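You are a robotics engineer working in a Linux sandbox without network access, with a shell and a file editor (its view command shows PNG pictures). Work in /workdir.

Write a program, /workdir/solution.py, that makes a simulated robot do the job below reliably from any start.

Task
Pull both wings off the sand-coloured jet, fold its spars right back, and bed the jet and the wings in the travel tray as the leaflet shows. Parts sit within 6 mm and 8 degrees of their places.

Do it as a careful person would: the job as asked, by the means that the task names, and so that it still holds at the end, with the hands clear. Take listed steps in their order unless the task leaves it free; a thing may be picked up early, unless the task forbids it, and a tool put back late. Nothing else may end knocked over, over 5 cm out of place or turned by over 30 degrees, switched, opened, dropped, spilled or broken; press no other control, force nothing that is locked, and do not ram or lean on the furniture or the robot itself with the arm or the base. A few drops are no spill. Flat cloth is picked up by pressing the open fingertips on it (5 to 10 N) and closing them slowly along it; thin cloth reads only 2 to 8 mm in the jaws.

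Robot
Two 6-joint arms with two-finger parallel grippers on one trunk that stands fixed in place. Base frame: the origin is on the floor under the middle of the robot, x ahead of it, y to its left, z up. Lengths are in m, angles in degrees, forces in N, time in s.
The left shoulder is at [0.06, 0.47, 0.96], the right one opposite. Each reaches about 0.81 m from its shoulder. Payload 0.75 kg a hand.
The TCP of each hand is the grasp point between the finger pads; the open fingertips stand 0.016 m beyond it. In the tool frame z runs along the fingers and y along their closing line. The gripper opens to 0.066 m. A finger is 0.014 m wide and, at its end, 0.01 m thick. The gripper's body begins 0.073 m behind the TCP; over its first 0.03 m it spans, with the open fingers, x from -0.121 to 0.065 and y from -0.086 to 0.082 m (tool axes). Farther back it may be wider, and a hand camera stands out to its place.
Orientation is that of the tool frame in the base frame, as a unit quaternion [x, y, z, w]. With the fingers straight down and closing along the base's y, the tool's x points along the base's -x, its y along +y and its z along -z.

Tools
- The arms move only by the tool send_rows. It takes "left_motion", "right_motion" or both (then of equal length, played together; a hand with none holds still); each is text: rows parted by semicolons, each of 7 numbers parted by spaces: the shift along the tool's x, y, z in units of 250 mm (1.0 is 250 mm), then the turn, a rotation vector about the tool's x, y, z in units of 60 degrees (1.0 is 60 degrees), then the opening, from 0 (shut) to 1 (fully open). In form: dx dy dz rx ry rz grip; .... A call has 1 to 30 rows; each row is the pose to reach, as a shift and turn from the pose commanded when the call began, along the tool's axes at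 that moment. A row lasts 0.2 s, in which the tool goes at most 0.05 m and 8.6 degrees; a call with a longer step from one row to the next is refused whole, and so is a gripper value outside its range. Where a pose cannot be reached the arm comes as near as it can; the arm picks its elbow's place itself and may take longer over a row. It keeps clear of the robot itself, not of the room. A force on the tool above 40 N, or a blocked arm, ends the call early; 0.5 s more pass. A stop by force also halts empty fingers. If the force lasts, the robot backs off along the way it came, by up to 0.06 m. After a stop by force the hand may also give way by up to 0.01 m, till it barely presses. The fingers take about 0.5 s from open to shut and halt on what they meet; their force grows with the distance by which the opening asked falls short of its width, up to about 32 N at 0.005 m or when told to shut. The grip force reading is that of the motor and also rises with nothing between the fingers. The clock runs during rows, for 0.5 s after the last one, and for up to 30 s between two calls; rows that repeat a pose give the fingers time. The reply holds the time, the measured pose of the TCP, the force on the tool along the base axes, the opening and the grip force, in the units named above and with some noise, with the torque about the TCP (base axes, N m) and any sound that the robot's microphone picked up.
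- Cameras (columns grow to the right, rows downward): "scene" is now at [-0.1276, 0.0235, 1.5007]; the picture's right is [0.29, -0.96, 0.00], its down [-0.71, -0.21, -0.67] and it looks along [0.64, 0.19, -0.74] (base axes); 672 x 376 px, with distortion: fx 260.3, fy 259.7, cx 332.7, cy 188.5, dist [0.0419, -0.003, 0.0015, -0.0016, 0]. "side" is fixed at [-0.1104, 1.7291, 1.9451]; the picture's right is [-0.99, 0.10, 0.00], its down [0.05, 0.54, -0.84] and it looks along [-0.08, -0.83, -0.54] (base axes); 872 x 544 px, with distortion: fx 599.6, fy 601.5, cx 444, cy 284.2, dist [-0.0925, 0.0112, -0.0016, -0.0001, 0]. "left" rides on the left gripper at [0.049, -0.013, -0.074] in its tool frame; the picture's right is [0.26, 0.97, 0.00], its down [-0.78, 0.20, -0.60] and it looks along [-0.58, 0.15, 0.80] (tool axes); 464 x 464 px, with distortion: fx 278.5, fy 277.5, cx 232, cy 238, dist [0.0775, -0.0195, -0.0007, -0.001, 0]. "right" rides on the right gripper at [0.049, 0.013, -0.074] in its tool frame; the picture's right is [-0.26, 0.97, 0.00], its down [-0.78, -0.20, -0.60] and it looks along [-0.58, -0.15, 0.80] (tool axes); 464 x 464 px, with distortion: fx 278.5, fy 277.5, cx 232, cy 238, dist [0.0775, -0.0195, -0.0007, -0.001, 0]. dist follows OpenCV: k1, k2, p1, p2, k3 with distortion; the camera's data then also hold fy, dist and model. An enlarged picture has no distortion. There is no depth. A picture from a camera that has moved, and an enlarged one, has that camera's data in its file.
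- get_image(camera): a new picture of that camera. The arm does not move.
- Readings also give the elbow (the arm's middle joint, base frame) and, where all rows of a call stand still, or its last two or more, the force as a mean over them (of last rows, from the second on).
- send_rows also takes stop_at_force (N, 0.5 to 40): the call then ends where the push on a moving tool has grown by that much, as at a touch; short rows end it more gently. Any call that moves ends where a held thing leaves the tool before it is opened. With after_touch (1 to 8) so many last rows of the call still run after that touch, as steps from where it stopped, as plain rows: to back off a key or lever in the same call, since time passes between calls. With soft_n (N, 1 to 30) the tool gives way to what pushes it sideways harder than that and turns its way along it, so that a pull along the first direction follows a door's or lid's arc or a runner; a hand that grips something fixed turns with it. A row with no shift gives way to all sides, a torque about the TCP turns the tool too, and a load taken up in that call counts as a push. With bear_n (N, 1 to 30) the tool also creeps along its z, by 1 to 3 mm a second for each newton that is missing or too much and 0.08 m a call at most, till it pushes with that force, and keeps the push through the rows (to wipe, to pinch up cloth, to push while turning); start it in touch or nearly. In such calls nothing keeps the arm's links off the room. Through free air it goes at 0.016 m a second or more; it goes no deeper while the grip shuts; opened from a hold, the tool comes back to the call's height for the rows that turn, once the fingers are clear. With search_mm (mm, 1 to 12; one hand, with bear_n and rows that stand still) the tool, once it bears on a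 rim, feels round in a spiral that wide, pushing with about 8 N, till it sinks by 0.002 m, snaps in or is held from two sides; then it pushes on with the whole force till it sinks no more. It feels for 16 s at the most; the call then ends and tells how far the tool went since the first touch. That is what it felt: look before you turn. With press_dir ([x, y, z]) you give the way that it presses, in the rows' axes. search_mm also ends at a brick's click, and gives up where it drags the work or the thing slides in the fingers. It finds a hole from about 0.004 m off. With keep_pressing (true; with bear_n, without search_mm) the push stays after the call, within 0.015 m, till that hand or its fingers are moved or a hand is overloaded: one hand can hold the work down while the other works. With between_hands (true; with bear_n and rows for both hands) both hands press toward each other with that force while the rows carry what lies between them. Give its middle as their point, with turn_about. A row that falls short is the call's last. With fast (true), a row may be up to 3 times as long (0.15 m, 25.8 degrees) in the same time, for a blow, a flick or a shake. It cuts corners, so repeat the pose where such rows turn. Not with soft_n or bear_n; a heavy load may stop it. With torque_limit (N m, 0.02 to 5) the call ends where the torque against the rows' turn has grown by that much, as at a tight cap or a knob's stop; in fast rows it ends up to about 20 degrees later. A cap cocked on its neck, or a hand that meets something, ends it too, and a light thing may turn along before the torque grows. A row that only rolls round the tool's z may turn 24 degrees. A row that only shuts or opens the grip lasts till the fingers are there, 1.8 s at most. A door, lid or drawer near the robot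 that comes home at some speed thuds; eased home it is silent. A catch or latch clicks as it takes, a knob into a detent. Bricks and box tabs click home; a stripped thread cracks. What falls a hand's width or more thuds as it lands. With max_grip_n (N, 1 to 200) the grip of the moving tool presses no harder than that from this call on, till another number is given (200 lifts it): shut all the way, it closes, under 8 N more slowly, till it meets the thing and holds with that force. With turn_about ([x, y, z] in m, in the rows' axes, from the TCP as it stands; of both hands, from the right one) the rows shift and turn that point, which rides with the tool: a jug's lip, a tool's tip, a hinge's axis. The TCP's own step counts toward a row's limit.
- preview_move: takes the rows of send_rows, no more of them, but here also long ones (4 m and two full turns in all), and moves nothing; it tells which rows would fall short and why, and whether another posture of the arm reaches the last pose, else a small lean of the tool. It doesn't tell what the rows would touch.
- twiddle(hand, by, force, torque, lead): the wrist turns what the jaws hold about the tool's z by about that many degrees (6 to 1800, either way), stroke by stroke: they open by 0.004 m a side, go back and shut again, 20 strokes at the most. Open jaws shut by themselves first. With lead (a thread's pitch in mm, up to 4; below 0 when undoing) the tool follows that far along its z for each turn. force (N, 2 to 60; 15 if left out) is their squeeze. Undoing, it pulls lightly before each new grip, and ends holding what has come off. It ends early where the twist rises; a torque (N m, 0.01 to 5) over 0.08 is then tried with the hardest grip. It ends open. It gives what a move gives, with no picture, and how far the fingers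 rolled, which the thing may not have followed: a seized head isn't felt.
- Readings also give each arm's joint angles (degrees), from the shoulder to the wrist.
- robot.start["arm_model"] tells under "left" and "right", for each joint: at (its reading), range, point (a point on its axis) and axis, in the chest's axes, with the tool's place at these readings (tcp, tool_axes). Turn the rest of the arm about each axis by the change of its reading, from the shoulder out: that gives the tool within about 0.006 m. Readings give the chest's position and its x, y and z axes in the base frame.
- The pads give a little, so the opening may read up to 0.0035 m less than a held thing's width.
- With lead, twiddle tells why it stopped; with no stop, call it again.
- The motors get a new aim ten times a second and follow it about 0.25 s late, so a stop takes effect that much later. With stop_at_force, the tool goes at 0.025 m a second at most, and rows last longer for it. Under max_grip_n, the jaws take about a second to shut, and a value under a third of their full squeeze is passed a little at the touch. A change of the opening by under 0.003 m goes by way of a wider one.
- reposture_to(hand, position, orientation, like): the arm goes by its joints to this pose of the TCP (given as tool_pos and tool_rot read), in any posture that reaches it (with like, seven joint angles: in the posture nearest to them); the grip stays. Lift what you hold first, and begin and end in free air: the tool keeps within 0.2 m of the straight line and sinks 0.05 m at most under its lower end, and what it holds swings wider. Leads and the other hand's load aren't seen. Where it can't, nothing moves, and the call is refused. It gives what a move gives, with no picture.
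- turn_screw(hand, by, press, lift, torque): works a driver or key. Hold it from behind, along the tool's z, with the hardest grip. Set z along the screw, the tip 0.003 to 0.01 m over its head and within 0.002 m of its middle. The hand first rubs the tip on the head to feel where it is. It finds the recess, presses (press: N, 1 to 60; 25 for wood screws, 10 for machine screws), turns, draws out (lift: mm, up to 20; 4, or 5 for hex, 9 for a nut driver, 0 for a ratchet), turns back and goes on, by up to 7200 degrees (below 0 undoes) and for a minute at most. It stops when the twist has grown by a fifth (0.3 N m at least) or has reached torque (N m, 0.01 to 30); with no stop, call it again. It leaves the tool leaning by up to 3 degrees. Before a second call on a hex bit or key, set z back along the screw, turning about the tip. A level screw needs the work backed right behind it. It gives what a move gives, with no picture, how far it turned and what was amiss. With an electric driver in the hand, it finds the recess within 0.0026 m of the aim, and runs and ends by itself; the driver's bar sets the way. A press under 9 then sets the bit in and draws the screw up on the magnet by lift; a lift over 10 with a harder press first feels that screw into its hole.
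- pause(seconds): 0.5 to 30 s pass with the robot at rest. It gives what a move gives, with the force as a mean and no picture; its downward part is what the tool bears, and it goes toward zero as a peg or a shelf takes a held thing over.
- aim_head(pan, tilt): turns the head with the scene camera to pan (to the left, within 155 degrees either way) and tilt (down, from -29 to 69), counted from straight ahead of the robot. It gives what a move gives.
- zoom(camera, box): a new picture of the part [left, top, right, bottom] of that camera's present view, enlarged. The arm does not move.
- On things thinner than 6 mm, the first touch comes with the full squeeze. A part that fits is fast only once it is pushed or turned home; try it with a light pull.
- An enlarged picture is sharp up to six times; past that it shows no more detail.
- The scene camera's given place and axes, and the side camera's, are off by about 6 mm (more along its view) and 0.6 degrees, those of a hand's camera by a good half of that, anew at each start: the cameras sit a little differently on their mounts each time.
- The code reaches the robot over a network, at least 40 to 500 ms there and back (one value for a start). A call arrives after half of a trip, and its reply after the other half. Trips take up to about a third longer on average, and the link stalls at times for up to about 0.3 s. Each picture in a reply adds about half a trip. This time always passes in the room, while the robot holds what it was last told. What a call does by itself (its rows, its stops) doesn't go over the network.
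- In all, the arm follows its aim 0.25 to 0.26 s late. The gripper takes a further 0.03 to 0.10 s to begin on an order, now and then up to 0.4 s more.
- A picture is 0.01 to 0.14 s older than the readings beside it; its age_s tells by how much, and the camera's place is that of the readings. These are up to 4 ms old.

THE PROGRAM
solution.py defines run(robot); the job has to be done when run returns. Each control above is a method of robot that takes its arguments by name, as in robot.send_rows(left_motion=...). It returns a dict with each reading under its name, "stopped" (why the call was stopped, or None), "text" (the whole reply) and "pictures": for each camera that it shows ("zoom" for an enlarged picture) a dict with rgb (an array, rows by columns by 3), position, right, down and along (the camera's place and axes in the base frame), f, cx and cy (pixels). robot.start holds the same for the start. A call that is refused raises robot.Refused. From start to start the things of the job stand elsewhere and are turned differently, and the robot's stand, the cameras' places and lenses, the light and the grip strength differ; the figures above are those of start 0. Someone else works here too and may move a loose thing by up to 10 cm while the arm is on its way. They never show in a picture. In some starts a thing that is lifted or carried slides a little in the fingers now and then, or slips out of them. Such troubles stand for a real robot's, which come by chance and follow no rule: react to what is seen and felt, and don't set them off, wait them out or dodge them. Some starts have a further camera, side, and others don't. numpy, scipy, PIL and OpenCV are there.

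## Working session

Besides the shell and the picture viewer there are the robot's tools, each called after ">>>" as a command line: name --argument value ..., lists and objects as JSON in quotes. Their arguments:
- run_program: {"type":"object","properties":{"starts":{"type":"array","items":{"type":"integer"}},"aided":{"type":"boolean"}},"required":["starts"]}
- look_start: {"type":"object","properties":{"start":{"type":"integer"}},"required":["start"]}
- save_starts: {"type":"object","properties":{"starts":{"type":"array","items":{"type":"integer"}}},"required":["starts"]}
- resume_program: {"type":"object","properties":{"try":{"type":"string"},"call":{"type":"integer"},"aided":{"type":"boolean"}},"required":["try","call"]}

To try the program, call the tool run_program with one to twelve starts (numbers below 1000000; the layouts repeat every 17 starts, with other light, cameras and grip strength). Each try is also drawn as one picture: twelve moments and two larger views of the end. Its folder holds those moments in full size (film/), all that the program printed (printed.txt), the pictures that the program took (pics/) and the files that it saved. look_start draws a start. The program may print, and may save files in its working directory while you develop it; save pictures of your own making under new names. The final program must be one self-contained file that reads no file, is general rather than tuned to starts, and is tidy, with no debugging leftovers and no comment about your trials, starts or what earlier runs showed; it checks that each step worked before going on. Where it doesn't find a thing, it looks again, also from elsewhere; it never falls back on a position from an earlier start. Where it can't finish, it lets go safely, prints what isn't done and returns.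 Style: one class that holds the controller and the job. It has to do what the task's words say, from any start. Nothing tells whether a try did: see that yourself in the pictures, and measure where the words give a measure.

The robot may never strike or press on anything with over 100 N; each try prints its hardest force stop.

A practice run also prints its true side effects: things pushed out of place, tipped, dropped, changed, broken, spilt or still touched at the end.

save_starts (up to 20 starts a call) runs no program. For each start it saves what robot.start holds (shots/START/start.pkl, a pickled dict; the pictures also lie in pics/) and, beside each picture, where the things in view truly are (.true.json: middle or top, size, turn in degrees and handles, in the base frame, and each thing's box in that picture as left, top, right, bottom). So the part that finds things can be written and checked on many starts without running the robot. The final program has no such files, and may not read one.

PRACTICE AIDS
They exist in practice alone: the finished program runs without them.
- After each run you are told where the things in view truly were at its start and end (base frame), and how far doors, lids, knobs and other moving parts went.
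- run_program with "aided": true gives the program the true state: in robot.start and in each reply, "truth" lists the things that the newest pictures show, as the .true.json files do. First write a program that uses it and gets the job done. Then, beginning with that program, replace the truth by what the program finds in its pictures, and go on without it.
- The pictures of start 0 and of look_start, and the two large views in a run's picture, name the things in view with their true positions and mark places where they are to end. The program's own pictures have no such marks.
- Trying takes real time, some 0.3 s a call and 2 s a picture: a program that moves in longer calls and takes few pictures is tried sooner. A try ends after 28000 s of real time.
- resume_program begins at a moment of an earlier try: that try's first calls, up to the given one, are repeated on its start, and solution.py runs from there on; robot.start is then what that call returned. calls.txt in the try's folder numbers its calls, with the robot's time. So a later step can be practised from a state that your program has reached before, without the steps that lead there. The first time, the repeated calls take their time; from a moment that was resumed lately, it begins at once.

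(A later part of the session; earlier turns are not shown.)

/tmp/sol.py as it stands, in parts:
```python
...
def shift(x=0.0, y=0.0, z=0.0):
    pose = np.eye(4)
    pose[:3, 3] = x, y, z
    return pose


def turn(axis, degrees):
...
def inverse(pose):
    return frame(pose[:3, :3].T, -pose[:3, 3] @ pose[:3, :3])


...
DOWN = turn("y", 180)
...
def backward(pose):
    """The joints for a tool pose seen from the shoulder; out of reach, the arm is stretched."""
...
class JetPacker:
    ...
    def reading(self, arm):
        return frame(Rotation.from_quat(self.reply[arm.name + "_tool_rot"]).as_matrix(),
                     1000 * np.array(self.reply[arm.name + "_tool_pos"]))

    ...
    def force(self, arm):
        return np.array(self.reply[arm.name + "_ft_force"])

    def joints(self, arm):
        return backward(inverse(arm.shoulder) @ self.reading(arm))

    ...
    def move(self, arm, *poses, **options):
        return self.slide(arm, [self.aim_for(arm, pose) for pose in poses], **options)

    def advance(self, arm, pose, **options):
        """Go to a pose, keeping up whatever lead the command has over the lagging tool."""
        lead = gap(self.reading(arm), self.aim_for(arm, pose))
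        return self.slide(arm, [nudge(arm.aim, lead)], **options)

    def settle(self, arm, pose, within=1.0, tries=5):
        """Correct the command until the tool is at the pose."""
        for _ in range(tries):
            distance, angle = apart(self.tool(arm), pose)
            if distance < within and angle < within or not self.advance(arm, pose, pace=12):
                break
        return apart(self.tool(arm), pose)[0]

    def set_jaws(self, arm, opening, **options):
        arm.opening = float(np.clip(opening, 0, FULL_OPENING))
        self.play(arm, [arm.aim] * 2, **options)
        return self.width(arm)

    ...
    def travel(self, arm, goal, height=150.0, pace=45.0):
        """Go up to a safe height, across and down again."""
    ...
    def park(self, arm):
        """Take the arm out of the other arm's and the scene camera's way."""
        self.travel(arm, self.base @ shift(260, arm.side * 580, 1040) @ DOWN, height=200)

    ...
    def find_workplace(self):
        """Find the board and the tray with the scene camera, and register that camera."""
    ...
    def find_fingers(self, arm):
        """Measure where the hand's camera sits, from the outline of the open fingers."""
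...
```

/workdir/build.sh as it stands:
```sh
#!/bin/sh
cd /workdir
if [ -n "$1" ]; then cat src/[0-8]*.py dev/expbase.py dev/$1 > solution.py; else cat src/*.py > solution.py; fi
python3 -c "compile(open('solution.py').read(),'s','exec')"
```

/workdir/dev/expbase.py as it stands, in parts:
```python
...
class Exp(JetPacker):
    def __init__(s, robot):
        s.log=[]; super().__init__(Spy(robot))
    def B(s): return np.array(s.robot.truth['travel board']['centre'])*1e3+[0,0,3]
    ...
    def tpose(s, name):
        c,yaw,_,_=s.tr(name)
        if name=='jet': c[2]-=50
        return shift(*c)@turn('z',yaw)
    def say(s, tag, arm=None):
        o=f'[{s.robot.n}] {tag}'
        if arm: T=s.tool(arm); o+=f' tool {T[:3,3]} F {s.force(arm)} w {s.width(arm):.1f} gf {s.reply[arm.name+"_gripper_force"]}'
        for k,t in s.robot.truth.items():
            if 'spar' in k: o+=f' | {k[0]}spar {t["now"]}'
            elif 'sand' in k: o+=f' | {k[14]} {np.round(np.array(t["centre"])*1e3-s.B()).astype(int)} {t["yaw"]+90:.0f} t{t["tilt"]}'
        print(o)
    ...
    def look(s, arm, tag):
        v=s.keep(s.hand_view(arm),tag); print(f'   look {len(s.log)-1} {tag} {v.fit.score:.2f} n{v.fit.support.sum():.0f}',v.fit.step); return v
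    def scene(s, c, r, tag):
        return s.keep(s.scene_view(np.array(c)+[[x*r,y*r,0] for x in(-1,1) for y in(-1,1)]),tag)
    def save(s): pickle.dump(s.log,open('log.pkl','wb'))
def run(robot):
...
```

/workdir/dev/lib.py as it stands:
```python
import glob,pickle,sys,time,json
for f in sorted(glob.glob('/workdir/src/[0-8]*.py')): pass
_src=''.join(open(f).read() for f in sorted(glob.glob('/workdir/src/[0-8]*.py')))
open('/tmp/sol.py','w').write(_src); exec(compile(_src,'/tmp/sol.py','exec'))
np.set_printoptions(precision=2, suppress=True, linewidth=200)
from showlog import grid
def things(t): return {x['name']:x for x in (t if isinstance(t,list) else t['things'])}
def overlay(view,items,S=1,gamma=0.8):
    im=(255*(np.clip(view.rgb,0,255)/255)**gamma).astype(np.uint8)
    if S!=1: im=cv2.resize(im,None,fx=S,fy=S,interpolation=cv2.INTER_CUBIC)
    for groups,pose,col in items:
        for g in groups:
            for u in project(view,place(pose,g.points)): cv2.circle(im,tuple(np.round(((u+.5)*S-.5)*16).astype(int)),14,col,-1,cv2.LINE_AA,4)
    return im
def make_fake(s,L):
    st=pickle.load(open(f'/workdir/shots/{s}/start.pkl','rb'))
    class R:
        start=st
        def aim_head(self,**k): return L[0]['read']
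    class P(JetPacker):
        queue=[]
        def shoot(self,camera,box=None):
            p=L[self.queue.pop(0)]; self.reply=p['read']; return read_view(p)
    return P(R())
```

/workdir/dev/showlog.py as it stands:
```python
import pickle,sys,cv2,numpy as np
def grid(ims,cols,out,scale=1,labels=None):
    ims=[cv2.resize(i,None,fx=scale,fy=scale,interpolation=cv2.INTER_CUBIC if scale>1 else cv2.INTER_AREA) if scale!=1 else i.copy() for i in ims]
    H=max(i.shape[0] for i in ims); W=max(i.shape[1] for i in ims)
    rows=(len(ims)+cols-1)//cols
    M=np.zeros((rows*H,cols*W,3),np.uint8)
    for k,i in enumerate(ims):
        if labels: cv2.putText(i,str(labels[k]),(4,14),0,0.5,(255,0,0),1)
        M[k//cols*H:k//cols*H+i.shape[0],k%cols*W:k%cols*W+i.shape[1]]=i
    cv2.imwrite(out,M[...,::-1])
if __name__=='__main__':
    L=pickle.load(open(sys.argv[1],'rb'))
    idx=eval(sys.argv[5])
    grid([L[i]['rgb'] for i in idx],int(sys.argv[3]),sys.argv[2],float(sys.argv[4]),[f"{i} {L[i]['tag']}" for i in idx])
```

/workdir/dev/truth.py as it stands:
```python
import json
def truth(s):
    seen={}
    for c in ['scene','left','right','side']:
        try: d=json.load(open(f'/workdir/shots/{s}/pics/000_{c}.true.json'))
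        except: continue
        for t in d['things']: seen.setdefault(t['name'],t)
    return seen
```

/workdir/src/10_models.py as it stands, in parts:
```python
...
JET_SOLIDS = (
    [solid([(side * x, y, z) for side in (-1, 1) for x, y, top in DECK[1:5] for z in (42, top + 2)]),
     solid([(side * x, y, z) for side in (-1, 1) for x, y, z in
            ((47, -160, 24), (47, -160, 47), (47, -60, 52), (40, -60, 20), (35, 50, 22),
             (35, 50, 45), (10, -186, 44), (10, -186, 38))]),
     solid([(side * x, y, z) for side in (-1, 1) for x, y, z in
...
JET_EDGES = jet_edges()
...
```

>>> run_program --starts '[16]' --aided true

```text
start 16: the program ran to its end; ended at 108 s after 100 calls; force stops 1, the hardest at 42 N; side effects: none; picture: runs/012_start16/film.png
truly, at the start (base frame, m): sand-coloured jet middle [0.515, 0.225, 0.8], turned -90.0 degrees; sand-coloured port wing middle [0.395, 0.169, 0.797], turned -90.0 degrees; sand-coloured starboard wing middle [0.635, 0.169, 0.797], turned -90.0 degrees; port stub spar middle [0.434, 0.177, 0.797], turned to 0.0 degrees (shut 48.0, open 0.0); travel tray middle [0.485, -0.215, 0.763], turned -90.0 degrees; travel board middle [0.505, 0.0, 0.747], turned -90.0 degrees
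truly, at the end (base frame, m): sand-coloured jet middle [0.544, 0.198, 0.8], turned -67.0 degrees; sand-coloured port wing middle [0.415, 0.074, 0.762], turned -162.0 degrees; sand-coloured starboard wing middle [0.679, 0.19, 0.797], turned -69.0 degrees; port stub spar middle [0.506, 0.111, 0.797], turned to 48.0 degrees (shut 48.0, open 0.0); travel board middle [0.505, 0.0, 0.747], turned -90.0 degrees; travel tray middle [0.485, -0.215, 0.763], turned -90.0 degrees
truly, parts that move: port stub spar turns from 48 (shut) to 0 (open) degrees: 0 at the start, 0 to 48 on the way, 48 at the end
  9] 17 t42 | s [147 146  56] -13 t10 | pspar 0.0
   look 12 closed 0.55 n51 [-0.3  0.1 -0.1  0.   0.1  0. ]
[65] lifted tool [-101.7   80.4   92. ] F [-0.6 -0.6 -2.7] w 2.5 gf 33.4 | j [ 38 201  50] 18 t0 | p [-98  81  62] -68 t89 | s [172 181  47] 16 t0 | pspar 3.4
   look 13 lifted 0.71 n132 [ 0.4  0.3  0.6  0.  -0.1  0.1]
   STOPPED send_rows stopped in row 2 (left hand): the force on the tool passed its limit at 42 N (the readings are from after the stop); the commanded pose is now the measured one
[73] released tool [-100.2   81.9   94.6] F [ 0.2  0.  -3.1] w 59.6 gf 0.1 | j [ 38 201  50] 18 t0 | p [-91  77  12] 254 t105 | s [172 181  47] 16 t0 | pspar 3.2
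   look 15 spar70 0.87 n180 [-0.2 -0.   0.1 -0.   0.   0. ]
   look 16 spar30 0.86 n128 [ 0.2 -0.2 -0.1 -0.1 -0.   0. ]
   left 1.1773202569781618
   look 17 spar0 0.78 n80 [ 0.2 -0.  -0.3  0.  -0.  -0. ]
[89] spar tool [-54.1 143.2  55.2] F [-0.3 -0.3  0.1] w 0.0 gf 26.0 | j [ 38 201  50] 18 t0 | p [-91  77  12] 254 t105 | s [172 181  47] 16 t0 | pspar 3.2
[90] fold0 tool [-52.4 136.7  53.4] F [-4.5  3.6  0.8] w 0.0 gf 26.0 | j [ 38 201  50] 18 t0 | p [-91  77  12] 254 t105 | s [172 181  47] 16 t0 | pspar 3.2
[91] fold8 tool [-51.7 126.1  55.9] F [-4.5  4.4  1.7] w 0.0 gf 25.8 | j [ 38 201  50] 18 t0 | p [-90  74  12] -63 t86 | s [172 181  47] 16 t0 | pspar 13.7
[92] fold16 tool [-51.5 117.1  54.9] F [-5.5  5.3  0.7] w 0.0 gf 25.7 | j [ 38 201  50] 18 t0 | p [-90  74  12] -69 t89 | s [172 181  47] 16 t0 | pspar 22.0
[93] fold24 tool [-46.  111.3  55. ] F [-6.7  4.3  0.3] w 0.0 gf 26.1 | j [ 38 201  50] 18 t0 | p [-90  74  12] -68 t89 | s [172 181  47] 16 t0 | pspar 31.6
[94] fold32 tool [-40.4 106.5  55.7] F [-7.1  5.8  1.2] w 0.0 gf 26.3 | j [ 38 201  50] 18 t0 | p [-90  74  12] -72 t90 | s [172 181  47] 16 t0 | pspar 41.4
[95] fold40 tool [-35.7 102.2  53.9] F [-5.7  6.   0.3] w 0.0 gf 25.9 | j [ 38 201  50] 18 t0 | p [-90  74  12] -72 t90 | s [172 181  47] 16 t0 | pspar 48.0
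[96] fold48 tool [-29.5  95.8  54.6] F [-6.8  5.6  1.1] w 0.0 gf 26.4 | j [ 38 199  50] 21 t0 | p [-90  74  12] -72 t90 | s [173 187  47] 19 t0 | pspar 48.0
[97] fold56 tool [-26.   92.5  54.9] F [-4.3  3.8  0.8] w 0.0 gf 25.5 | j [ 39 198  50] 23 t0 | p [-90  74  12] -72 t90 | s [174 190  47] 21 t0 | pspar 48.0
   look 18 folded 0.80 n37 [ 1.5 -0.3  0.4 -0.1 -0.2  0.2]
[99] clear tool [-37.1 103.8 119.5] F [ 0.9  0.5 -2.5] w 0.0 gf 25.8 | j [ 39 198  50] 23 t0 | p [-90  74  12] -72 t90 | s [174 190  47] 21 t0 | pspar 48.0
```

```bash
cd /workdir; head -42 runs/012_start16/printed.txt | cut -c1-190; cd dev; python3 showlog.py ../runs/012_start16/log.pkl ../v/a.png 4 0.7 "[0,1,2,3,4,5,7,8,11,12,17,18]"
```

```text
0.9281953943972451
   look 0 survey 0.58 n276 [-0.1  0.4  0.1 -0.1 -0.1 -0.1]
   look 1 wing70 0.59 n227 [-2.2 -0.7 -0.4 -0.2 -0.2 -0.1]
   look 2 wing30 0.54 n140 [ 0.   0.1 -0.4 -0.1 -0.1 -0. ]
   left 5.552457634602781
   look 3 wing0 0.41 n75 [ 0.   0.1 -0.2 -0.  -0.1 -0. ]
[24] wing tool [-118.4  161.6   50.9] F [-0.5  0.4 -0.9] w 66.0 gf 0.1 | j [ 10 225  50] 0 t0 | p [-110  169   47] 0 t0 | s [130 169  47] 0 t0 | pspar 0.0
[25] closed tool [-118.2  161.3   51.3] F [ 0.9 -0.6 -0.1] w 41.1 gf 33.2 | j [ 11 226  50] -1 t0 | p [-110  171   47] 0 t1 | s [130 168  47] -1 t0 | pspar 0.8
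   look 4 closed 0.33 n45 [-0.1 -0.1  0.  -0.1 -0.  -0. ]
[27] pull1 tool [-122.9  157.2   53. ] F [ 3.7 -2.7 -3. ] w 41.1 gf 33.2 | j [  8 224  50] 1 t1 | p [-115  167   49] 0 t0 | s [129 171  46] 1 t1 | pspar 0.7
[28] pull2 tool [-134.   155.9   54.9] F [ 4.1 -4.  -3.1] w 41.1 gf 32.8 | j [  1 224  51] 1 t1 | p [-126  166   51] 0 t0 | s [122 171  45] 1 t1 | pspar 0.3
[29] pull3 tool [-144.1  153.6   54.3] F [ 2.4 -4.1 -2.6] w 41.1 gf 32.7 | j [ -1 223  51] 2 t1 | p [-136  163   50] -1 t0 | s [120 172  45] 2 t1 | pspar 0.0
[30] pull4 tool [-153.6  150.8   56.7] F [ 4.6 -3.9 -2.6] w 41.1 gf 32.7 | j [ -3 223  51] 2 t2 | p [-145  160   53] -1 t0 | s [119 173  44] 3 t2 | pspar 0.0
[31] pull5 tool [-165.2  149.2   55.3] F [ 4.  -4.3 -2.1] w 41.1 gf 33.4 | j [ -4 223  51] 2 t1 | p [-157  159   51] 0 t0 | s [118 173  45] 2 t1 | pspar -0.0
[32] pull6 tool [-173.4  147.    54.4] F [ 3.8 -3.9 -2.6] w 41.1 gf 32.8 | j [ -5 222  51] 3 t1 | p [-165  156   50] -1 t1 | s [118 173  46] 3 t1 | pspar 0.0
[33] pull7 tool [-182.2  144.8   56.5] F [ 3.3 -4.2 -1.5] w 41.1 gf 32.8 | j [ -4 222  50] 3 t0 | p [-174  154   52] -1 t0 | s [118 173  47] 3 t0 | pspar 0.0
[34] pull8 tool [-193.8  143.3   55.4] F [ 3.4 -3.6 -2.3] w 41.1 gf 33.1 | j [ -4 222  50] 3 t0 | p [-185  152   51] 0 t1 | s [118 173  47] 3 t0 | pspar 0.0
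   look 5 pulled 0.14 n19 [ 1.2 -1.3 -0.2 -0.3 -0.1  0.2]
   look 7 carry 0.43 n50 [ 1.3 -0.7  0.1 -0.2 -0.2  0. ]
[44] down tool [-99.1  56.   22.4] F [-1.1 -4.  29.4] w 40.7 gf 31.5 | j [-15 211  69] 6 t16 | p [-90  66  19] 1 t15 | s [108 165  78] 6 t16 | pspar 0.0
[46] released tool [-110.7   80.4   24.9] F [ 3.6 -5.9 -0.5] w 59.8 gf 0.4 | j [  5 213  69] -4 t16 | p [-108   81   14] 8 t11 | s [118 145  78] -5 t16 | pspar 0.0
   look 8 released 0.39 n50 [ 0.1 -0.4 -0.  -0.1 -0.  -0. ]
   look 9 flat70 0.47 n125 [0.3 0.  0.  0.  0.  0. ]
   look 10 flat30 0.45 n61 [-0.  -0.3 -0.1 -0.1 -0.  -0. ]
   left 0.48543910199303325
   look 11 flat0 0.33 n37 [ 0.  -0.4 -0.2 -0.1 -0.  -0.1]
[62] flat tool [-97.9  76.6  27.7] F [-2.8  3.3 10.2] w 66.2 gf 1.1 | j [ 24 217  54] -9 t5 | p [-113   96    8] 18 t36 | s [134 144  46] -10 t5 | pspar 0.0
[63] closed tool [-98.7  79.1  30.9] F [-7.6  7.5 20. ] w 24.9 gf 32.7 | j [ 41 226  61] -11 t10 | p [-106   86    9] 17 t42 | s [147 146  56] -13 t10 | pspar 0.0
   look 12 closed 0.55 n51 [-0.3  0.1 -0.1  0.   0.1  0. ]
[65] lifted tool [-101.7   80.4   92. ] F [-0.6 -0.6 -2.7] w 2.5 gf 33.4 | j [ 38 201  50] 18 t0 | p [-98  81  62] -68 t89 | s [172 181  47] 16 t0 | pspar 3.4
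   look 13 lifted 0.71 n132 [ 0.4  0.3  0.6  0.  -0.1  0.1]
   STOPPED send_rows stopped in row 2 (left hand): the force on the tool passed its limit at 42 N (the readings are from after the stop); the commanded pose is now the measured one
[73] released tool [-100.2   81.9   94.6] F [ 0.2  0.  -3.1] w 59.6 gf 0.1 | j [ 38 201  50] 18 t0 | p [-91  77  12] 254 t105 | s [172 181  47] 16 t0 | pspar 3.2
   look 15 spar70 0.87 n180 [-0.2 -0.   0.1 -0.   0.   0. ]
   look 16 spar30 0.86 n128 [ 0.2 -0.2 -0.1 -0.1 -0.   0. ]
   left 1.1773202569781618
   look 17 spar0 0.78 n80 [ 0.2 -0.  -0.3  0.  -0.  -0. ]
[89] spar tool [-54.1 143.2  55.2] F [-0.3 -0.3  0.1] w 0.0 gf 26.0 | j [ 38 201  50] 18 t0 | p [-91  77  12] 254 t105 | s [172 181  47] 16 t0 | pspar 3.2
[90] fold0 tool [-52.4 136.7  53.4] F [-4.5  3.6  0.8] w 0.0 gf 26.0 | j [ 38 201  50] 18 t0 | p [-91  77  12] 254 t105 | s [172 181  47] 16 t0 | pspar 3.2
[91] fold8 tool [-51.7 126.1  55.9] F [-4.5  4.4  1.7] w 0.0 gf 25.8 | j [ 38 201  50] 18 t0 | p [-90  74  12] -63 t86 | s [172 181  47] 16 t0 | pspar 13.7
[92] fold16 tool [-51.5 117.1  54.9] F [-5.5  5.3  0.7] w 0.0 gf 25.7 | j [ 38 201  50] 18 t0 | p [-90  74  12] -69 t89 | s [172 181  47] 16 t0 | pspar 22.0
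[93] fold24 tool [-46.  111.3  55. ] F [-6.7  4.3  0.3] w 0.0 gf 26.1 | j [ 38 201  50] 18 t0 | p [-90  74  12] -68 t89 | s [172 181  47] 16 t0 | pspar 31.6
```

View /workdir/v/a.png

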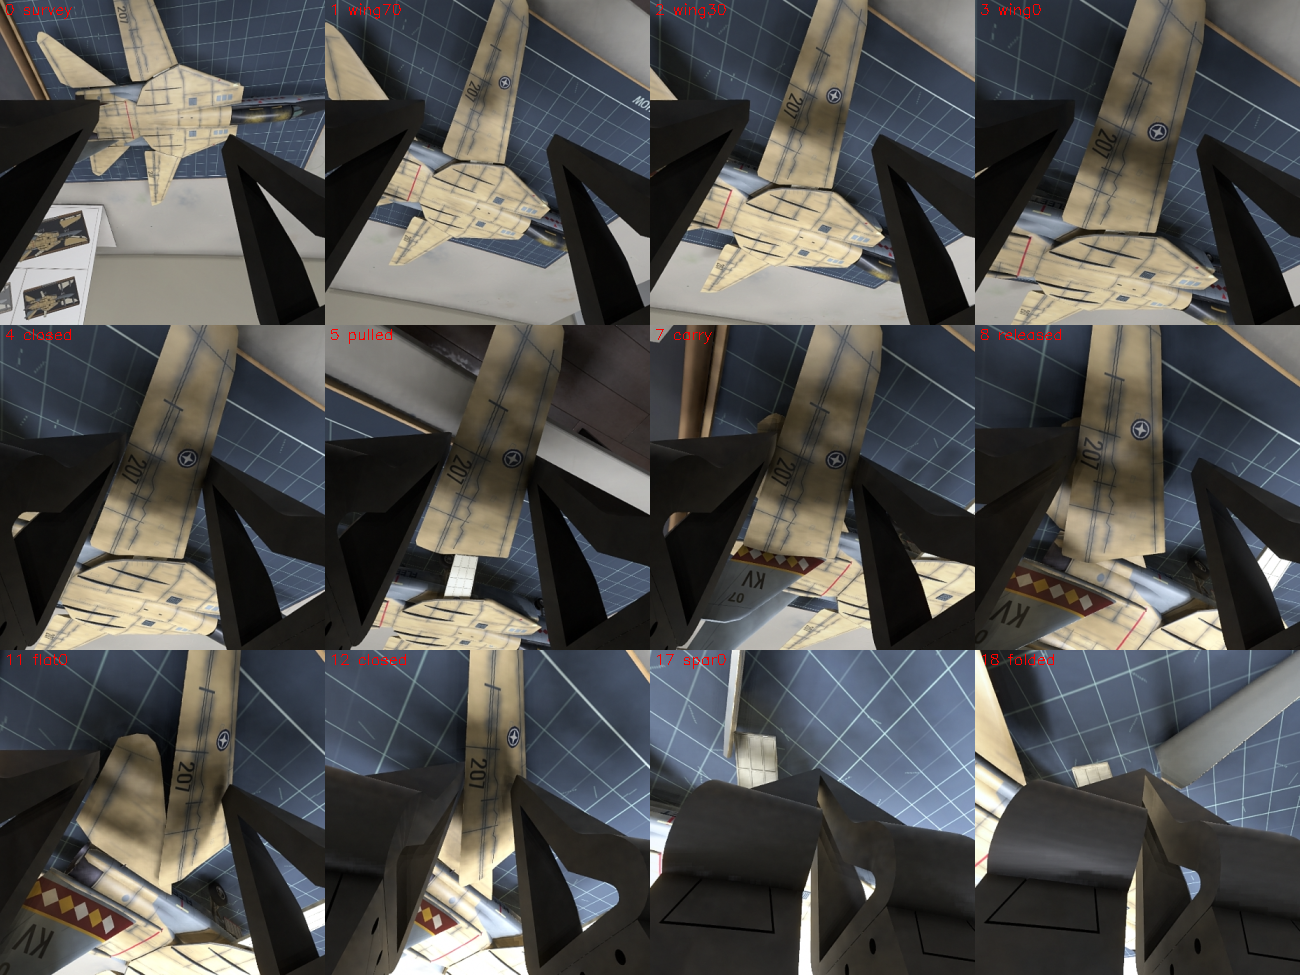

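```bash
cd /workdir; python3 - <<'E'
s=open('dev/expbase.py').read()
s=s.replace("    def save(s): pickle.dump(s.log,open('log.pkl','wb'))","""    def save(s): pickle.dump(s.log,open('log.pkl','wb')); pickle.dump(s.moves,open('moves.pkl','wb'))
    def play(s, arm, aims, **k):
        a0=arm.aim; r0=s.reading(arm); ok=super().play(arm,aims,**k); J=lambda T: backward(inverse(arm.shoulder)@T)
        s.moves.append(dict(n=s.robot.n,arm=arm.name,aim0=J(a0),aim=J(arm.aim),read0=J(r0),read=s.joints(arm),rows=len(aims),F=s.force(arm),A=arm.aim,R=s.reading(arm))); return ok""")
s=s.replace("s.log=[]; super()","s.log=[]; s.moves=[]; super()")
open('dev/expbase.py','w').write(s)
E
cat > dev/e2.py <<'E'
def approach(e,arm,G,tag,opening=66):
    arm.opening=opening
    e.travel(arm,G@shift(z=-70)); e.look(arm,tag+'70')
    e.move(arm,G@shift(z=-30)); e.settle(arm,G@shift(z=-25),1.5)
    e.advance(arm,G,pace=10); print('   left',e.settle(arm,G)); e.say(tag,arm)
def experiment(e):
    e.park(e.right); e.park(e.left); e.find_workplace(); L=e.left
    print(e.find_fingers(L).score)
    e.jet=Record(pose=e.tpose('jet'),solids=JET_SOLIDS,edges=JET_EDGES)
    e.travel(L,shift(-60,200,230)@turn('z',-20)@DOWN); e.look(L,'survey')
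    for Y,Z,yaw in((77,42,-90),(72,52,90),(35,69,90)):
        e.jet.pose=J=e.tpose('jet'); G=J@shift(0,Y,Z)@turn('z',yaw)@DOWN
        approach(e,L,G,f'grip{Y}',56)
        e.set_jaws(L,0); e.say('closed',L); e.look(L,'closed')
        e.advance(L,shift(z=20)@G,pace=5); e.say('up20',L)
        e.advance(L,shift(z=60)@G,pace=10); e.say('up60',L); e.look(L,'up'); e.scene(J[:3,3]+[0,0,100],200,'up')
        e.reply=e.robot.pause(seconds=5); e.say('wait',L)
        e.move(L,shift(z=15)@G,pace=10); e.advance(L,G,pace=5); e.say('down',L); e.set_jaws(L,56); e.move(L,shift(z=60)@G); e.say('released',L)
E
./build.sh e2.py
```

```text
(no output)
```

>>> run_program --starts '[4]' --aided true

```text
start 4: the program ran to its end; ended at 121 s after 68 calls; force stops 0; side effects: none; picture: runs/013_start4/film.png
truly, at the start (base frame, m): sand-coloured jet middle [0.497, 0.278, 0.8], turned -133.0 degrees; sand-coloured port wing middle [0.347, 0.118, 0.753], turned -101.0 degrees; sand-coloured starboard wing middle [0.585, 0.119, 0.753], turned -90.0 degrees; travel board middle [0.455, -0.05, 0.747], turned -90.0 degrees; port stub spar middle [0.405, 0.298, 0.797], turned to 0.0 degrees (shut 48.0, open 0.0); travel tray middle [0.435, -0.265, 0.763], turned -90.0 degrees; starboard stub spar middle [0.524, 0.187, 0.797], turned to 0.0 degrees (shut 48.0, open 0.0)
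truly, at the end (base frame, m): sand-coloured jet middle [0.502, 0.278, 0.8], turned -134.0 degrees; sand-coloured port wing middle [0.347, 0.118, 0.753], turned -101.0 degrees; sand-coloured starboard wing middle [0.585, 0.119, 0.753], turned -90.0 degrees; port stub spar middle [0.41, 0.299, 0.797], turned to 0.0 degrees (shut 48.0, open 0.0); starboard stub spar middle [0.528, 0.187, 0.797], turned to 0.0 degrees (shut 48.0, open 0.0); travel board middle [0.455, -0.05, 0.747], turned -90.0 degrees
truly, parts that move: port stub spar turns from 48 (shut) to 0 (open) degrees: 0 at the start, 0 to 0 on the way, 0 at the end; starboard stub spar turns from 48 (shut) to 0 (open) degrees: 0 at the start, 0 to 0 on the way, 0 at the end
ol [ 92.9 382.4  51.5] F [-5.1  2.4  1.3] w 30.4 gf 26.9 | j [ 44 329  50] -44 t0 | p [-108  168    3] -11 t0 | s [130 169   3] 0 t0 | pspar 0.0 | sspar 0.0
   look 6 closed 0.85 n15 [-0.  -1.6  0.3 -0.1 -0.  -0.1]
[39] up20 tool [ 88.3 384.7  54.1] F [ 4.  -0.8 -4.9] w 30.4 gf 27.3 | j [ 40 330  52] -44 t2 | p [-108  168    3] -11 t0 | s [130 169   3] 0 t0 | pspar 0.0 | sspar 0.0
[40] up60 tool [ 92.  384.2 109. ] F [ 1.6  0.3 -3.5] w 30.4 gf 26.8 | j [ 44 329  94] -43 t11 | p [-108  168    3] -11 t0 | s [130 169   3] 0 t0 | pspar 0.0 | sspar 0.0
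   look 7 up 0.29 n22 [ 0.2 -0.7  0.1 -0.1 -0.  -0. ]
[43] wait tool [ 92.8 383.8 112.4] F [ 3.4  0.1 -4.5] w 30.4 gf 26.8 | j [ 45 328  96] -43 t12 | p [-108  168    3] -11 t0 | s [130 169   3] 0 t0 | pspar 0.0 | sspar 0.0
[45] down tool [ 93.  382.6  53.8] F [0.  1.4 3.7] w 30.4 gf 26.7 | j [ 45 328  51] -43 t1 | p [-108  168    3] -11 t0 | s [130 169   3] 0 t0 | pspar 0.0 | sspar 0.0
[47] released tool [ 89.2 383.5  94.7] F [ 0.4  0.2 -2.9] w 56.4 gf 0.2 | j [ 46 328  50] -43 t0 | p [-108  168    3] -11 t0 | s [130 169   3] 0 t0 | pspar 0.0 | sspar 0.0
   look 9 grip3570 0.81 n93 [ 0.1 -0.6  1.6  0.  -0.2 -0.2]
   left 0.653742978706507
[57] grip35 tool [ 69.4 353.2  68.8] F [ 1.1 -1.2  2.2] w 56.4 gf 0.1 | j [ 46 328  50] -43 t0 | p [-108  168    3] -11 t0 | s [130 169   3] 0 t0 | pspar 0.0 | sspar 0.0
[58] closed tool [ 70.1 353.5  74.5] F [-1.3 -0.6  8.7] w 0.1 gf 21.0 | j [ 48 328  50] -44 t0 | p [-108  168    3] -11 t0 | s [130 169   3] 0 t0 | pspar 0.0 | sspar 0.0
   look 10 closed 0.87 n38 [-0.1 -0.7  0.9  0.   0.  -0.2]
[60] up20 tool [ 66.7 355.1  77.6] F [-5.3  1.9  0.8] w 0.1 gf 20.9 | j [ 47 328  50] -44 t0 | p [-108  168    3] -11 t0 | s [130 169   3] 0 t0 | pspar 0.0 | sspar 0.0
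[61] up60 tool [ 68.6 354.7 115.6] F [ 0.9 -0.7 -1.9] w 0.1 gf 21.1 | j [ 47 328  50] -44 t0 | p [-108  168    3] -11 t0 | s [130 169   3] 0 t0 | pspar 0.0 | sspar 0.0
   look 11 up 0.87 n75 [-0.3 -0.3  1.4 -0.1  0.1  0.2]
[64] wait tool [ 69.2 354.1 119. ] F [ 1.3 -0.9 -2. ] w 0.1 gf 21.3 | j [ 47 328  50] -44 t0 | p [-108  168    3] -11 t0 | s [130 169   3] 0 t0 | pspar 0.0 | sspar 0.0
[66] down tool [ 71.4 351.8  75.5] F [-2.7  1.6 16.3] w 0.1 gf 21.7 | j [ 48 328  50] -44 t0 | p [-108  168    3] -11 t0 | s [130 169   3] 0 t0 | pspar 0.0 | sspar 0.0
[68] released tool [ 65.8 354.2 115.9] F [ 1.4 -0.3 -3.7] w 55.8 gf 0.1 | j [ 47 328  50] -44 t0 | p [-108  168    3] -11 t0 | s [130 169   3] 0 t0 | pspar 0.0 | sspar 0.0
```

```bash
cd /workdir; cat runs/013_start4/printed.txt | cut -c1-100| head -20; cd dev; python3 showlog.py ../runs/013_start4/log.pkl ../v/a.png 3 0.7 "[2,3,4,6,7,8,10,11,12]"
```

```text
0.9209088337600253
   look 0 survey 0.45 n233 [-0.7  0.7  1.6  0.1 -0.  -0.1]
   look 1 grip7770 0.50 n205 [-0.1 -1.6 -0.2  0.   0.3  0.3]
   left 0.8910492358396347
[17] grip77 tool [ 94.5 383.4  41.8] F [0.3 0.4 1.5] w 55.9 gf 0.0 | j [ 42 328  50] -43 t0 | p [-10
[18] closed tool [ 93.8 383.6  41.2] F [-0.9  1.6  2.1] w 30.3 gf 27.1 | j [ 42 328  50] -43 t0 | p 
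   look 2 closed 0.66 n47 [ 0.7 -2.5 -1.  -0.3  0.1 -0.1]
[20] up20 tool [ 88.4 384.5  42.8] F [ 3.6 -1.6 -5. ] w 30.3 gf 27.1 | j [ 36 331  53] -43 t2 | p [-
[21] up60 tool [ 95.1 386.5  96.8] F [ 0.8 -0.8 -5.1] w 30.3 gf 26.8 | j [ 43 333 106] -43 t1 | p [-
   look 3 up 0.39 n74 [-0.3  0.4 -1.2  0.   0.1 -0.1]
[24] wait tool [ 96.2 387.3  99. ] F [ 1.7 -0.3 -4.3] w 30.3 gf 27.2 | j [ 44 333 108] -43 t1 | p [-
[26] down tool [ 94.2 383.4  42.2] F [0.8 0.3 2.4] w 30.3 gf 27.8 | j [ 42 329  51] -43 t1 | p [-108
[28] released tool [ 91.4 383.4  86.5] F [ 1.1  0.  -2.2] w 56.3 gf 0.1 | j [ 43 330  50] -43 t0 | p
   look 5 grip7270 0.84 n83 [-0.3 -0.7  0.3 -0.1 -0.  -0.2]
   left 0.9864033996572887
[36] grip72 tool [ 92.1 382.4  51. ] F [-5.1  2.4  0.9] w 56.3 gf 0.0 | j [ 43 330  50] -43 t0 | p [
[37] closed tool [ 92.9 382.4  51.5] F [-5.1  2.4  1.3] w 30.4 gf 26.9 | j [ 44 329  50] -44 t0 | p 
   look 6 closed 0.85 n15 [-0.  -1.6  0.3 -0.1 -0.  -0.1]
[39] up20 tool [ 88.3 384.7  54.1] F [ 4.  -0.8 -4.9] w 30.4 gf 27.3 | j [ 40 330  52] -44 t2 | p [-
[40] up60 tool [ 92.  384.2 109. ] F [ 1.6  0.3 -3.5] w 30.4 gf 26.8 | j [ 44 329  94] -43 t11 | p [
```

View /workdir/v/a.png

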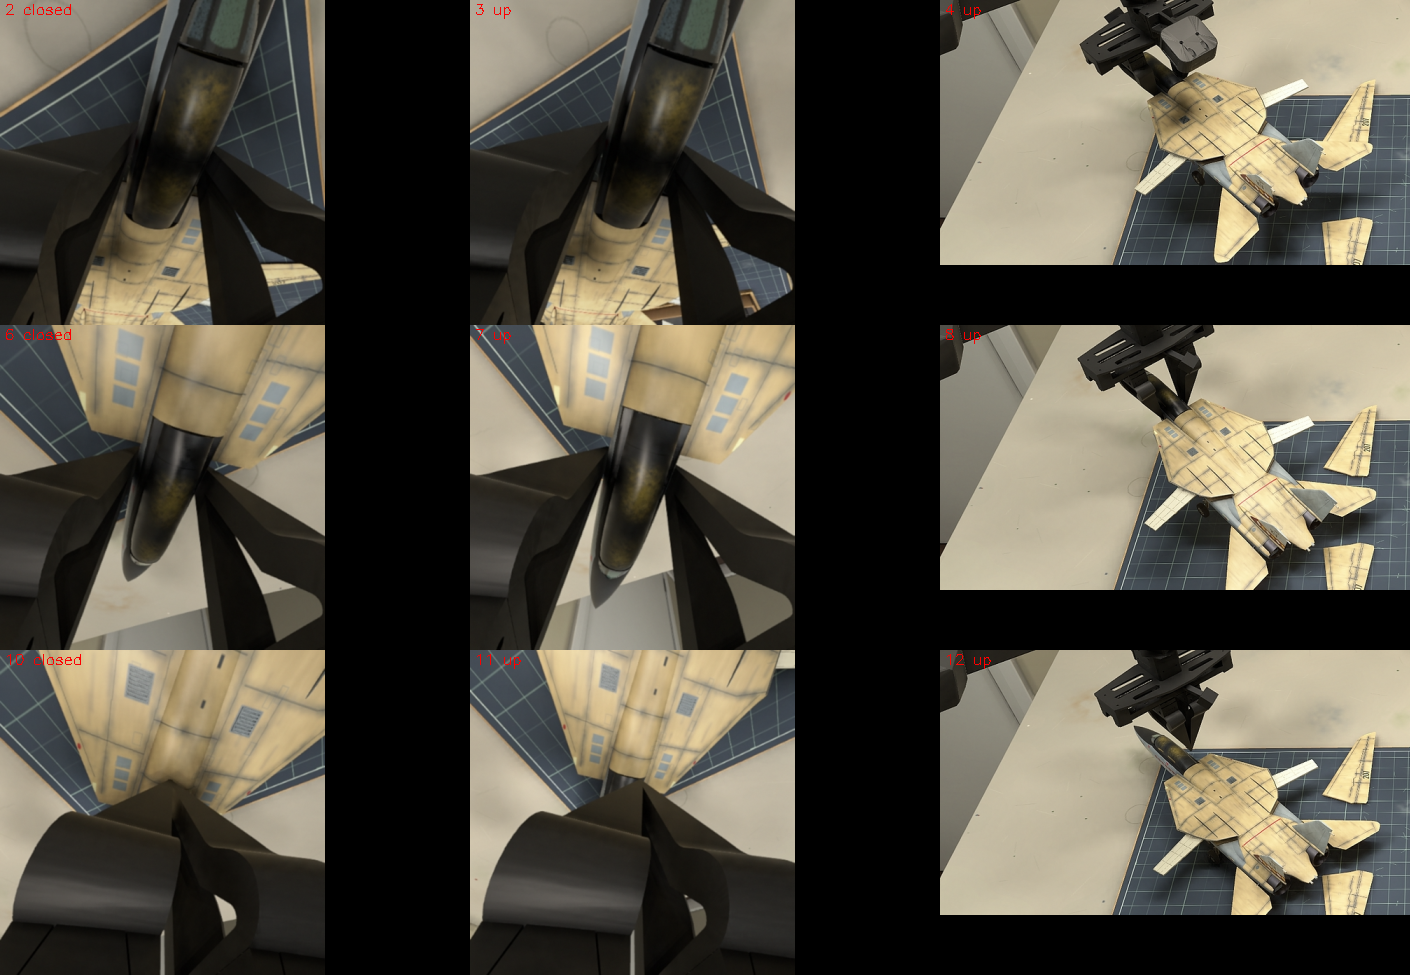

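```bash
cd /workdir/dev; cat > t15.py <<'E'
from lib import *
M=pickle.load(open('../runs/013_start4/moves.pkl','rb'))
for m in M[2:34]:
    print(m['n'],m['rows'],'dcmd',(m['aim']-m['aim0'])[[0,1,2,4]],'dq',(m['read']-m['read0'])[[0,1,2,4]],'lag',(m['aim']-m['read']))
E
python3 t15.py
```

```text
7 17 dcmd [-72.29  47.03 -42.49  -4.54] dq [-73.05  45.61 -41.93  -4.71] lag [-0.27  0.51 -0.4   0.16 -0.14 -0.12]
9 26 dcmd [26.59 16.07 -5.7  -8.12] dq [26.23 17.18 -7.87 -7.09] lag [ 0.09 -0.6   1.77  0.56 -1.17 -0.03]
11 2 dcmd [ 0.38  2.14  4.27 -6.54] dq [ 0.19  1.89  4.54 -6.59] lag [ 0.28 -0.34  1.5   0.69 -1.12  0.31]
12 1 dcmd [ 0.29  0.15  1.66 -1.78] dq [ 0.31  0.07  2.2  -2.41] lag [ 0.26 -0.26  0.96  0.75 -0.49 -0.2 ]
13 1 dcmd [-0.03  0.03 -0.48  0.63] dq [-0.02  0.05 -0.03  0.28] lag [ 0.25 -0.28  0.5   0.59 -0.14 -0.21]
14 1 dcmd [-0.01 -0.02 -0.46  0.34] dq [ 0.04 -0.01 -0.24  0.51] lag [ 0.21 -0.29  0.29  0.5  -0.31 -0.14]
15 1 dcmd [-0.04 -0.   -0.22 -0.17] dq [-0.01  0.01 -0.12 -0.21] lag [ 0.18 -0.31  0.19  0.45 -0.26 -0.08]
16 3 dcmd [-0.03  2.34  0.75 -3.16] dq [-0.02  1.94  0.25 -2.83] lag [ 0.17  0.1   0.69  0.45 -0.59 -0.15]
17 1 dcmd [-0.01  0.43  0.45 -0.3 ] dq [ 0.    0.33  0.69 -0.66] lag [ 0.16  0.2   0.45  0.77 -0.22 -0.08]
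18 2 dcmd [0. 0. 0. 0.] dq [-0.04  0.1  -0.05  0.19] lag [ 0.2   0.1   0.51  0.66 -0.42  0.16]
20 5 dcmd [ 0.14 -2.28 -0.3   2.57] dq [ 0.01 -0.26 -0.03  2.22] lag [ 0.33 -1.91  0.24  0.77 -0.07  0.21]
21 6 dcmd [ 0.11 -4.92 -3.15  6.14] dq [ 0.25 -4.46 -2.94  6.14] lag [ 0.18 -2.37  0.03  0.4  -0.07  0.01]
25 6 dcmd [-0.35  5.21  2.72 -6.34] dq [-0.28  2.95  2.86 -6.48] lag [ 0.02  0.15  0.1   0.39 -0.   -0.08]
26 4 dcmd [ 0.03  1.6   0.55 -1.9 ] dq [ 0.    1.65  0.4  -1.66] lag [ 0.05  0.1   0.25  0.65 -0.24 -0.13]
27 2 dcmd [0. 0. 0. 0.] dq [ 0.01 -0.06  0.13 -0.24] lag [ 0.04  0.16  0.12  0.66 -0.01 -0.14]
28 3 dcmd [-0.05 -5.37 -2.93  8.04] dq [-0.01 -3.14 -3.4   8.6 ] lag [-0.01 -2.06  0.6   0.54 -0.57 -0.21]
30 34 dcmd [-0.05 -0.53 -3.07  3.6 ] dq [-0.09 -2.76 -3.14  3.63] lag [ 0.03  0.17  0.66  0.76 -0.6  -0.53]
32 2 dcmd [ 0.16  3.12  2.93 -5.83] dq [ 0.09  3.2   3.06 -6.26] lag [ 0.1   0.09  0.54  0.74 -0.18 -0.51]
33 1 dcmd [ 0.1   0.52  0.78 -0.85] dq [ 0.1   0.52  0.81 -0.99] lag [ 0.1   0.09  0.5   0.66 -0.04 -0.44]
34 3 dcmd [ 0.02  2.25  0.99 -3.13] dq [ 0.05  1.97  1.38 -3.18] lag [ 0.06  0.37  0.11  0.55  0.01 -0.22]
35 1 dcmd [-0.04  0.24 -0.33  0.03] dq [-0.05  0.38  0.13 -0.17] lag [ 0.07  0.23 -0.34  0.58  0.21  0.03]
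36 1 dcmd [ 0.01 -0.14 -0.45  0.2 ] dq [ 0.02  0.17 -0.85  0.6 ] lag [ 0.06 -0.09  0.06  0.68 -0.19 -0.4 ]
37 2 dcmd [0. 0. 0. 0.] dq [ 0.02  0.11 -0.29  0.18] lag [ 0.04 -0.19  0.35  0.68 -0.37 -0.43]
39 5 dcmd [-0.06 -2.25 -0.14  2.04] dq [ 0.03 -0.23 -0.16  1.85] lag [-0.05 -2.22  0.37  0.62 -0.18 -0.29]
40 6 dcmd [-0.1  -4.7  -3.22  6.1 ] dq [-0.03 -4.66 -2.69  6.03] lag [-0.12 -2.25 -0.17  0.37 -0.11 -0.05]
44 7 dcmd [ 0.06  5.31  3.1  -6.4 ] dq [ 0.09  3.42  2.35 -5.86] lag [-0.11 -0.02  0.69  0.55 -0.7   0.06]
45 4 dcmd [-0.1   1.38  1.23 -2.63] dq [ 0.03  0.96  1.62 -3.17] lag [-0.24  0.4   0.3   0.88 -0.15 -0.07]
46 2 dcmd [0. 0. 0. 0.] dq [ 0.01  0.1  -0.14  0.22] lag [-0.26  0.31  0.44  1.04 -0.37 -0.36]
47 3 dcmd [ 0.08 -4.91 -3.96  8.89] dq [ 0.03 -2.55 -3.72  8.63] lag [-0.2  -2.05  0.2   0.52 -0.11 -0.41]
48 4 dcmd [-3.92 -4.1   1.91  2.21] dq [-3.87 -4.94  1.42  2.57] lag [-0.25 -1.22  0.69  0.5  -0.48 -0.58]
50 2 dcmd [ 0.11  2.89  3.26 -6.01] dq [-0.04  1.37  3.34 -5.76] lag [-0.11  0.3   0.61  0.51 -0.73 -0.28]
51 1 dcmd [-0.1   0.73  0.88 -1.43] dq [-0.07  0.89  0.71 -1.52] lag [-0.14  0.14  0.79  0.94 -0.64 -0.35]
```

```bash
cd /workdir/dev; python3 - <<'E'
from truth import truth
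import numpy as np
for s in range(17):
    T=truth(s); B=np.array(T['travel board']['centre'])*1e3+[0,0,3]; o=f'{s:2d} board {B[:2].astype(int)}'
    for k in('jet','port wing','starboard wing'):
        t=T.get('sand-coloured '+k)
        if t: o+=f" | {k[0]} {np.round(np.array(t['centre'])*1e3-B).astype(int)} {t['yaw']+90:.0f} t{t['tilt']}"
    print(o)
E
```

```text
 0 board [505   0] | j [ 46 230  50] -12 t0 | p [-111  167    3] -7 t0 | s [130 170  44] 0 t3
 1 board [455 -50] | j [ 42 291  50] 55 t0 | p [-110  169    3] 0 t0 | s [126 168  42] 2 t8
 2 board [555   0] | j [-12 236  50] 10 t0 | p [-110  161    3] -6 t0 | s [130 169   3] 1 t0
 3 board [ 455 -100] | j [ -3 317  50] -8 t0 | p [-108  167   58] 0 t13 | s [126 168   3] 3 t0
 4 board [455 -50] | j [ 42 328  50] -43 t0 | p [-108  168    3] -11 t0 | s [130 169   3] 0 t0
 5 board [505   0] | j [-16 297  50] 66 t0 | p [-110  169    3] 0 t0 | s [200 155  -1] 0 t7
 6 board [455 -50] | j [ 79 284  50] -39 t0 | p [-109  158    3] -6 t0 | s [129 168   3] 0 t0
 7 board [505   0] | j [  5 254  50] -15 t0 | p [-114  172   53] -1 t6 | s [132 170  47] -7 t8
 8 board [455 -50] | j [ 30 304  50] -5 t0 | p [-120  178    3] 30 t0 | s [171 181   3] -25 t0
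 9 board [555 -50] | j [ 19 298  50] 4 t0 | p [-110  168    3] 6 t0 | s [162 187   3] -42 t0
10 board [505 -50] | j [ 10 225  50] 0 t0 | p [-110  169   47] 0 t0 | s [130 169  47] 0 t0
11 board [505 -50] | j [-38 265  50] 34 t0 | p [-110  168    3] 1 t0 | s [130 169  44] 0 t3
12 board [455 -50] | j [ 45 262  50] -22 t0 | p [-113  184    3] 224 t180 | s [129 169   3] 0 t0
13 board [455 -50] | j [120 261  46] -63 t4 | p [-110  169    3] 0 t0 | s [137 168  12] 10 t22
14 board [505   0] | j [108 272  50] -33 t0 | p [-112  156    3] -21 t0 | s [151 159  20] -7 t24
15 board [ 505 -100] | j [ 45 268  50] -21 t0 | p [-97 143  50] 17 t3 | s [150 170  46] 8 t12
16 board [505   0] | j [ 10 225  50] 0 t0 | p [-110  169   47] 0 t0 | s [130 169  47] 0 t0
```

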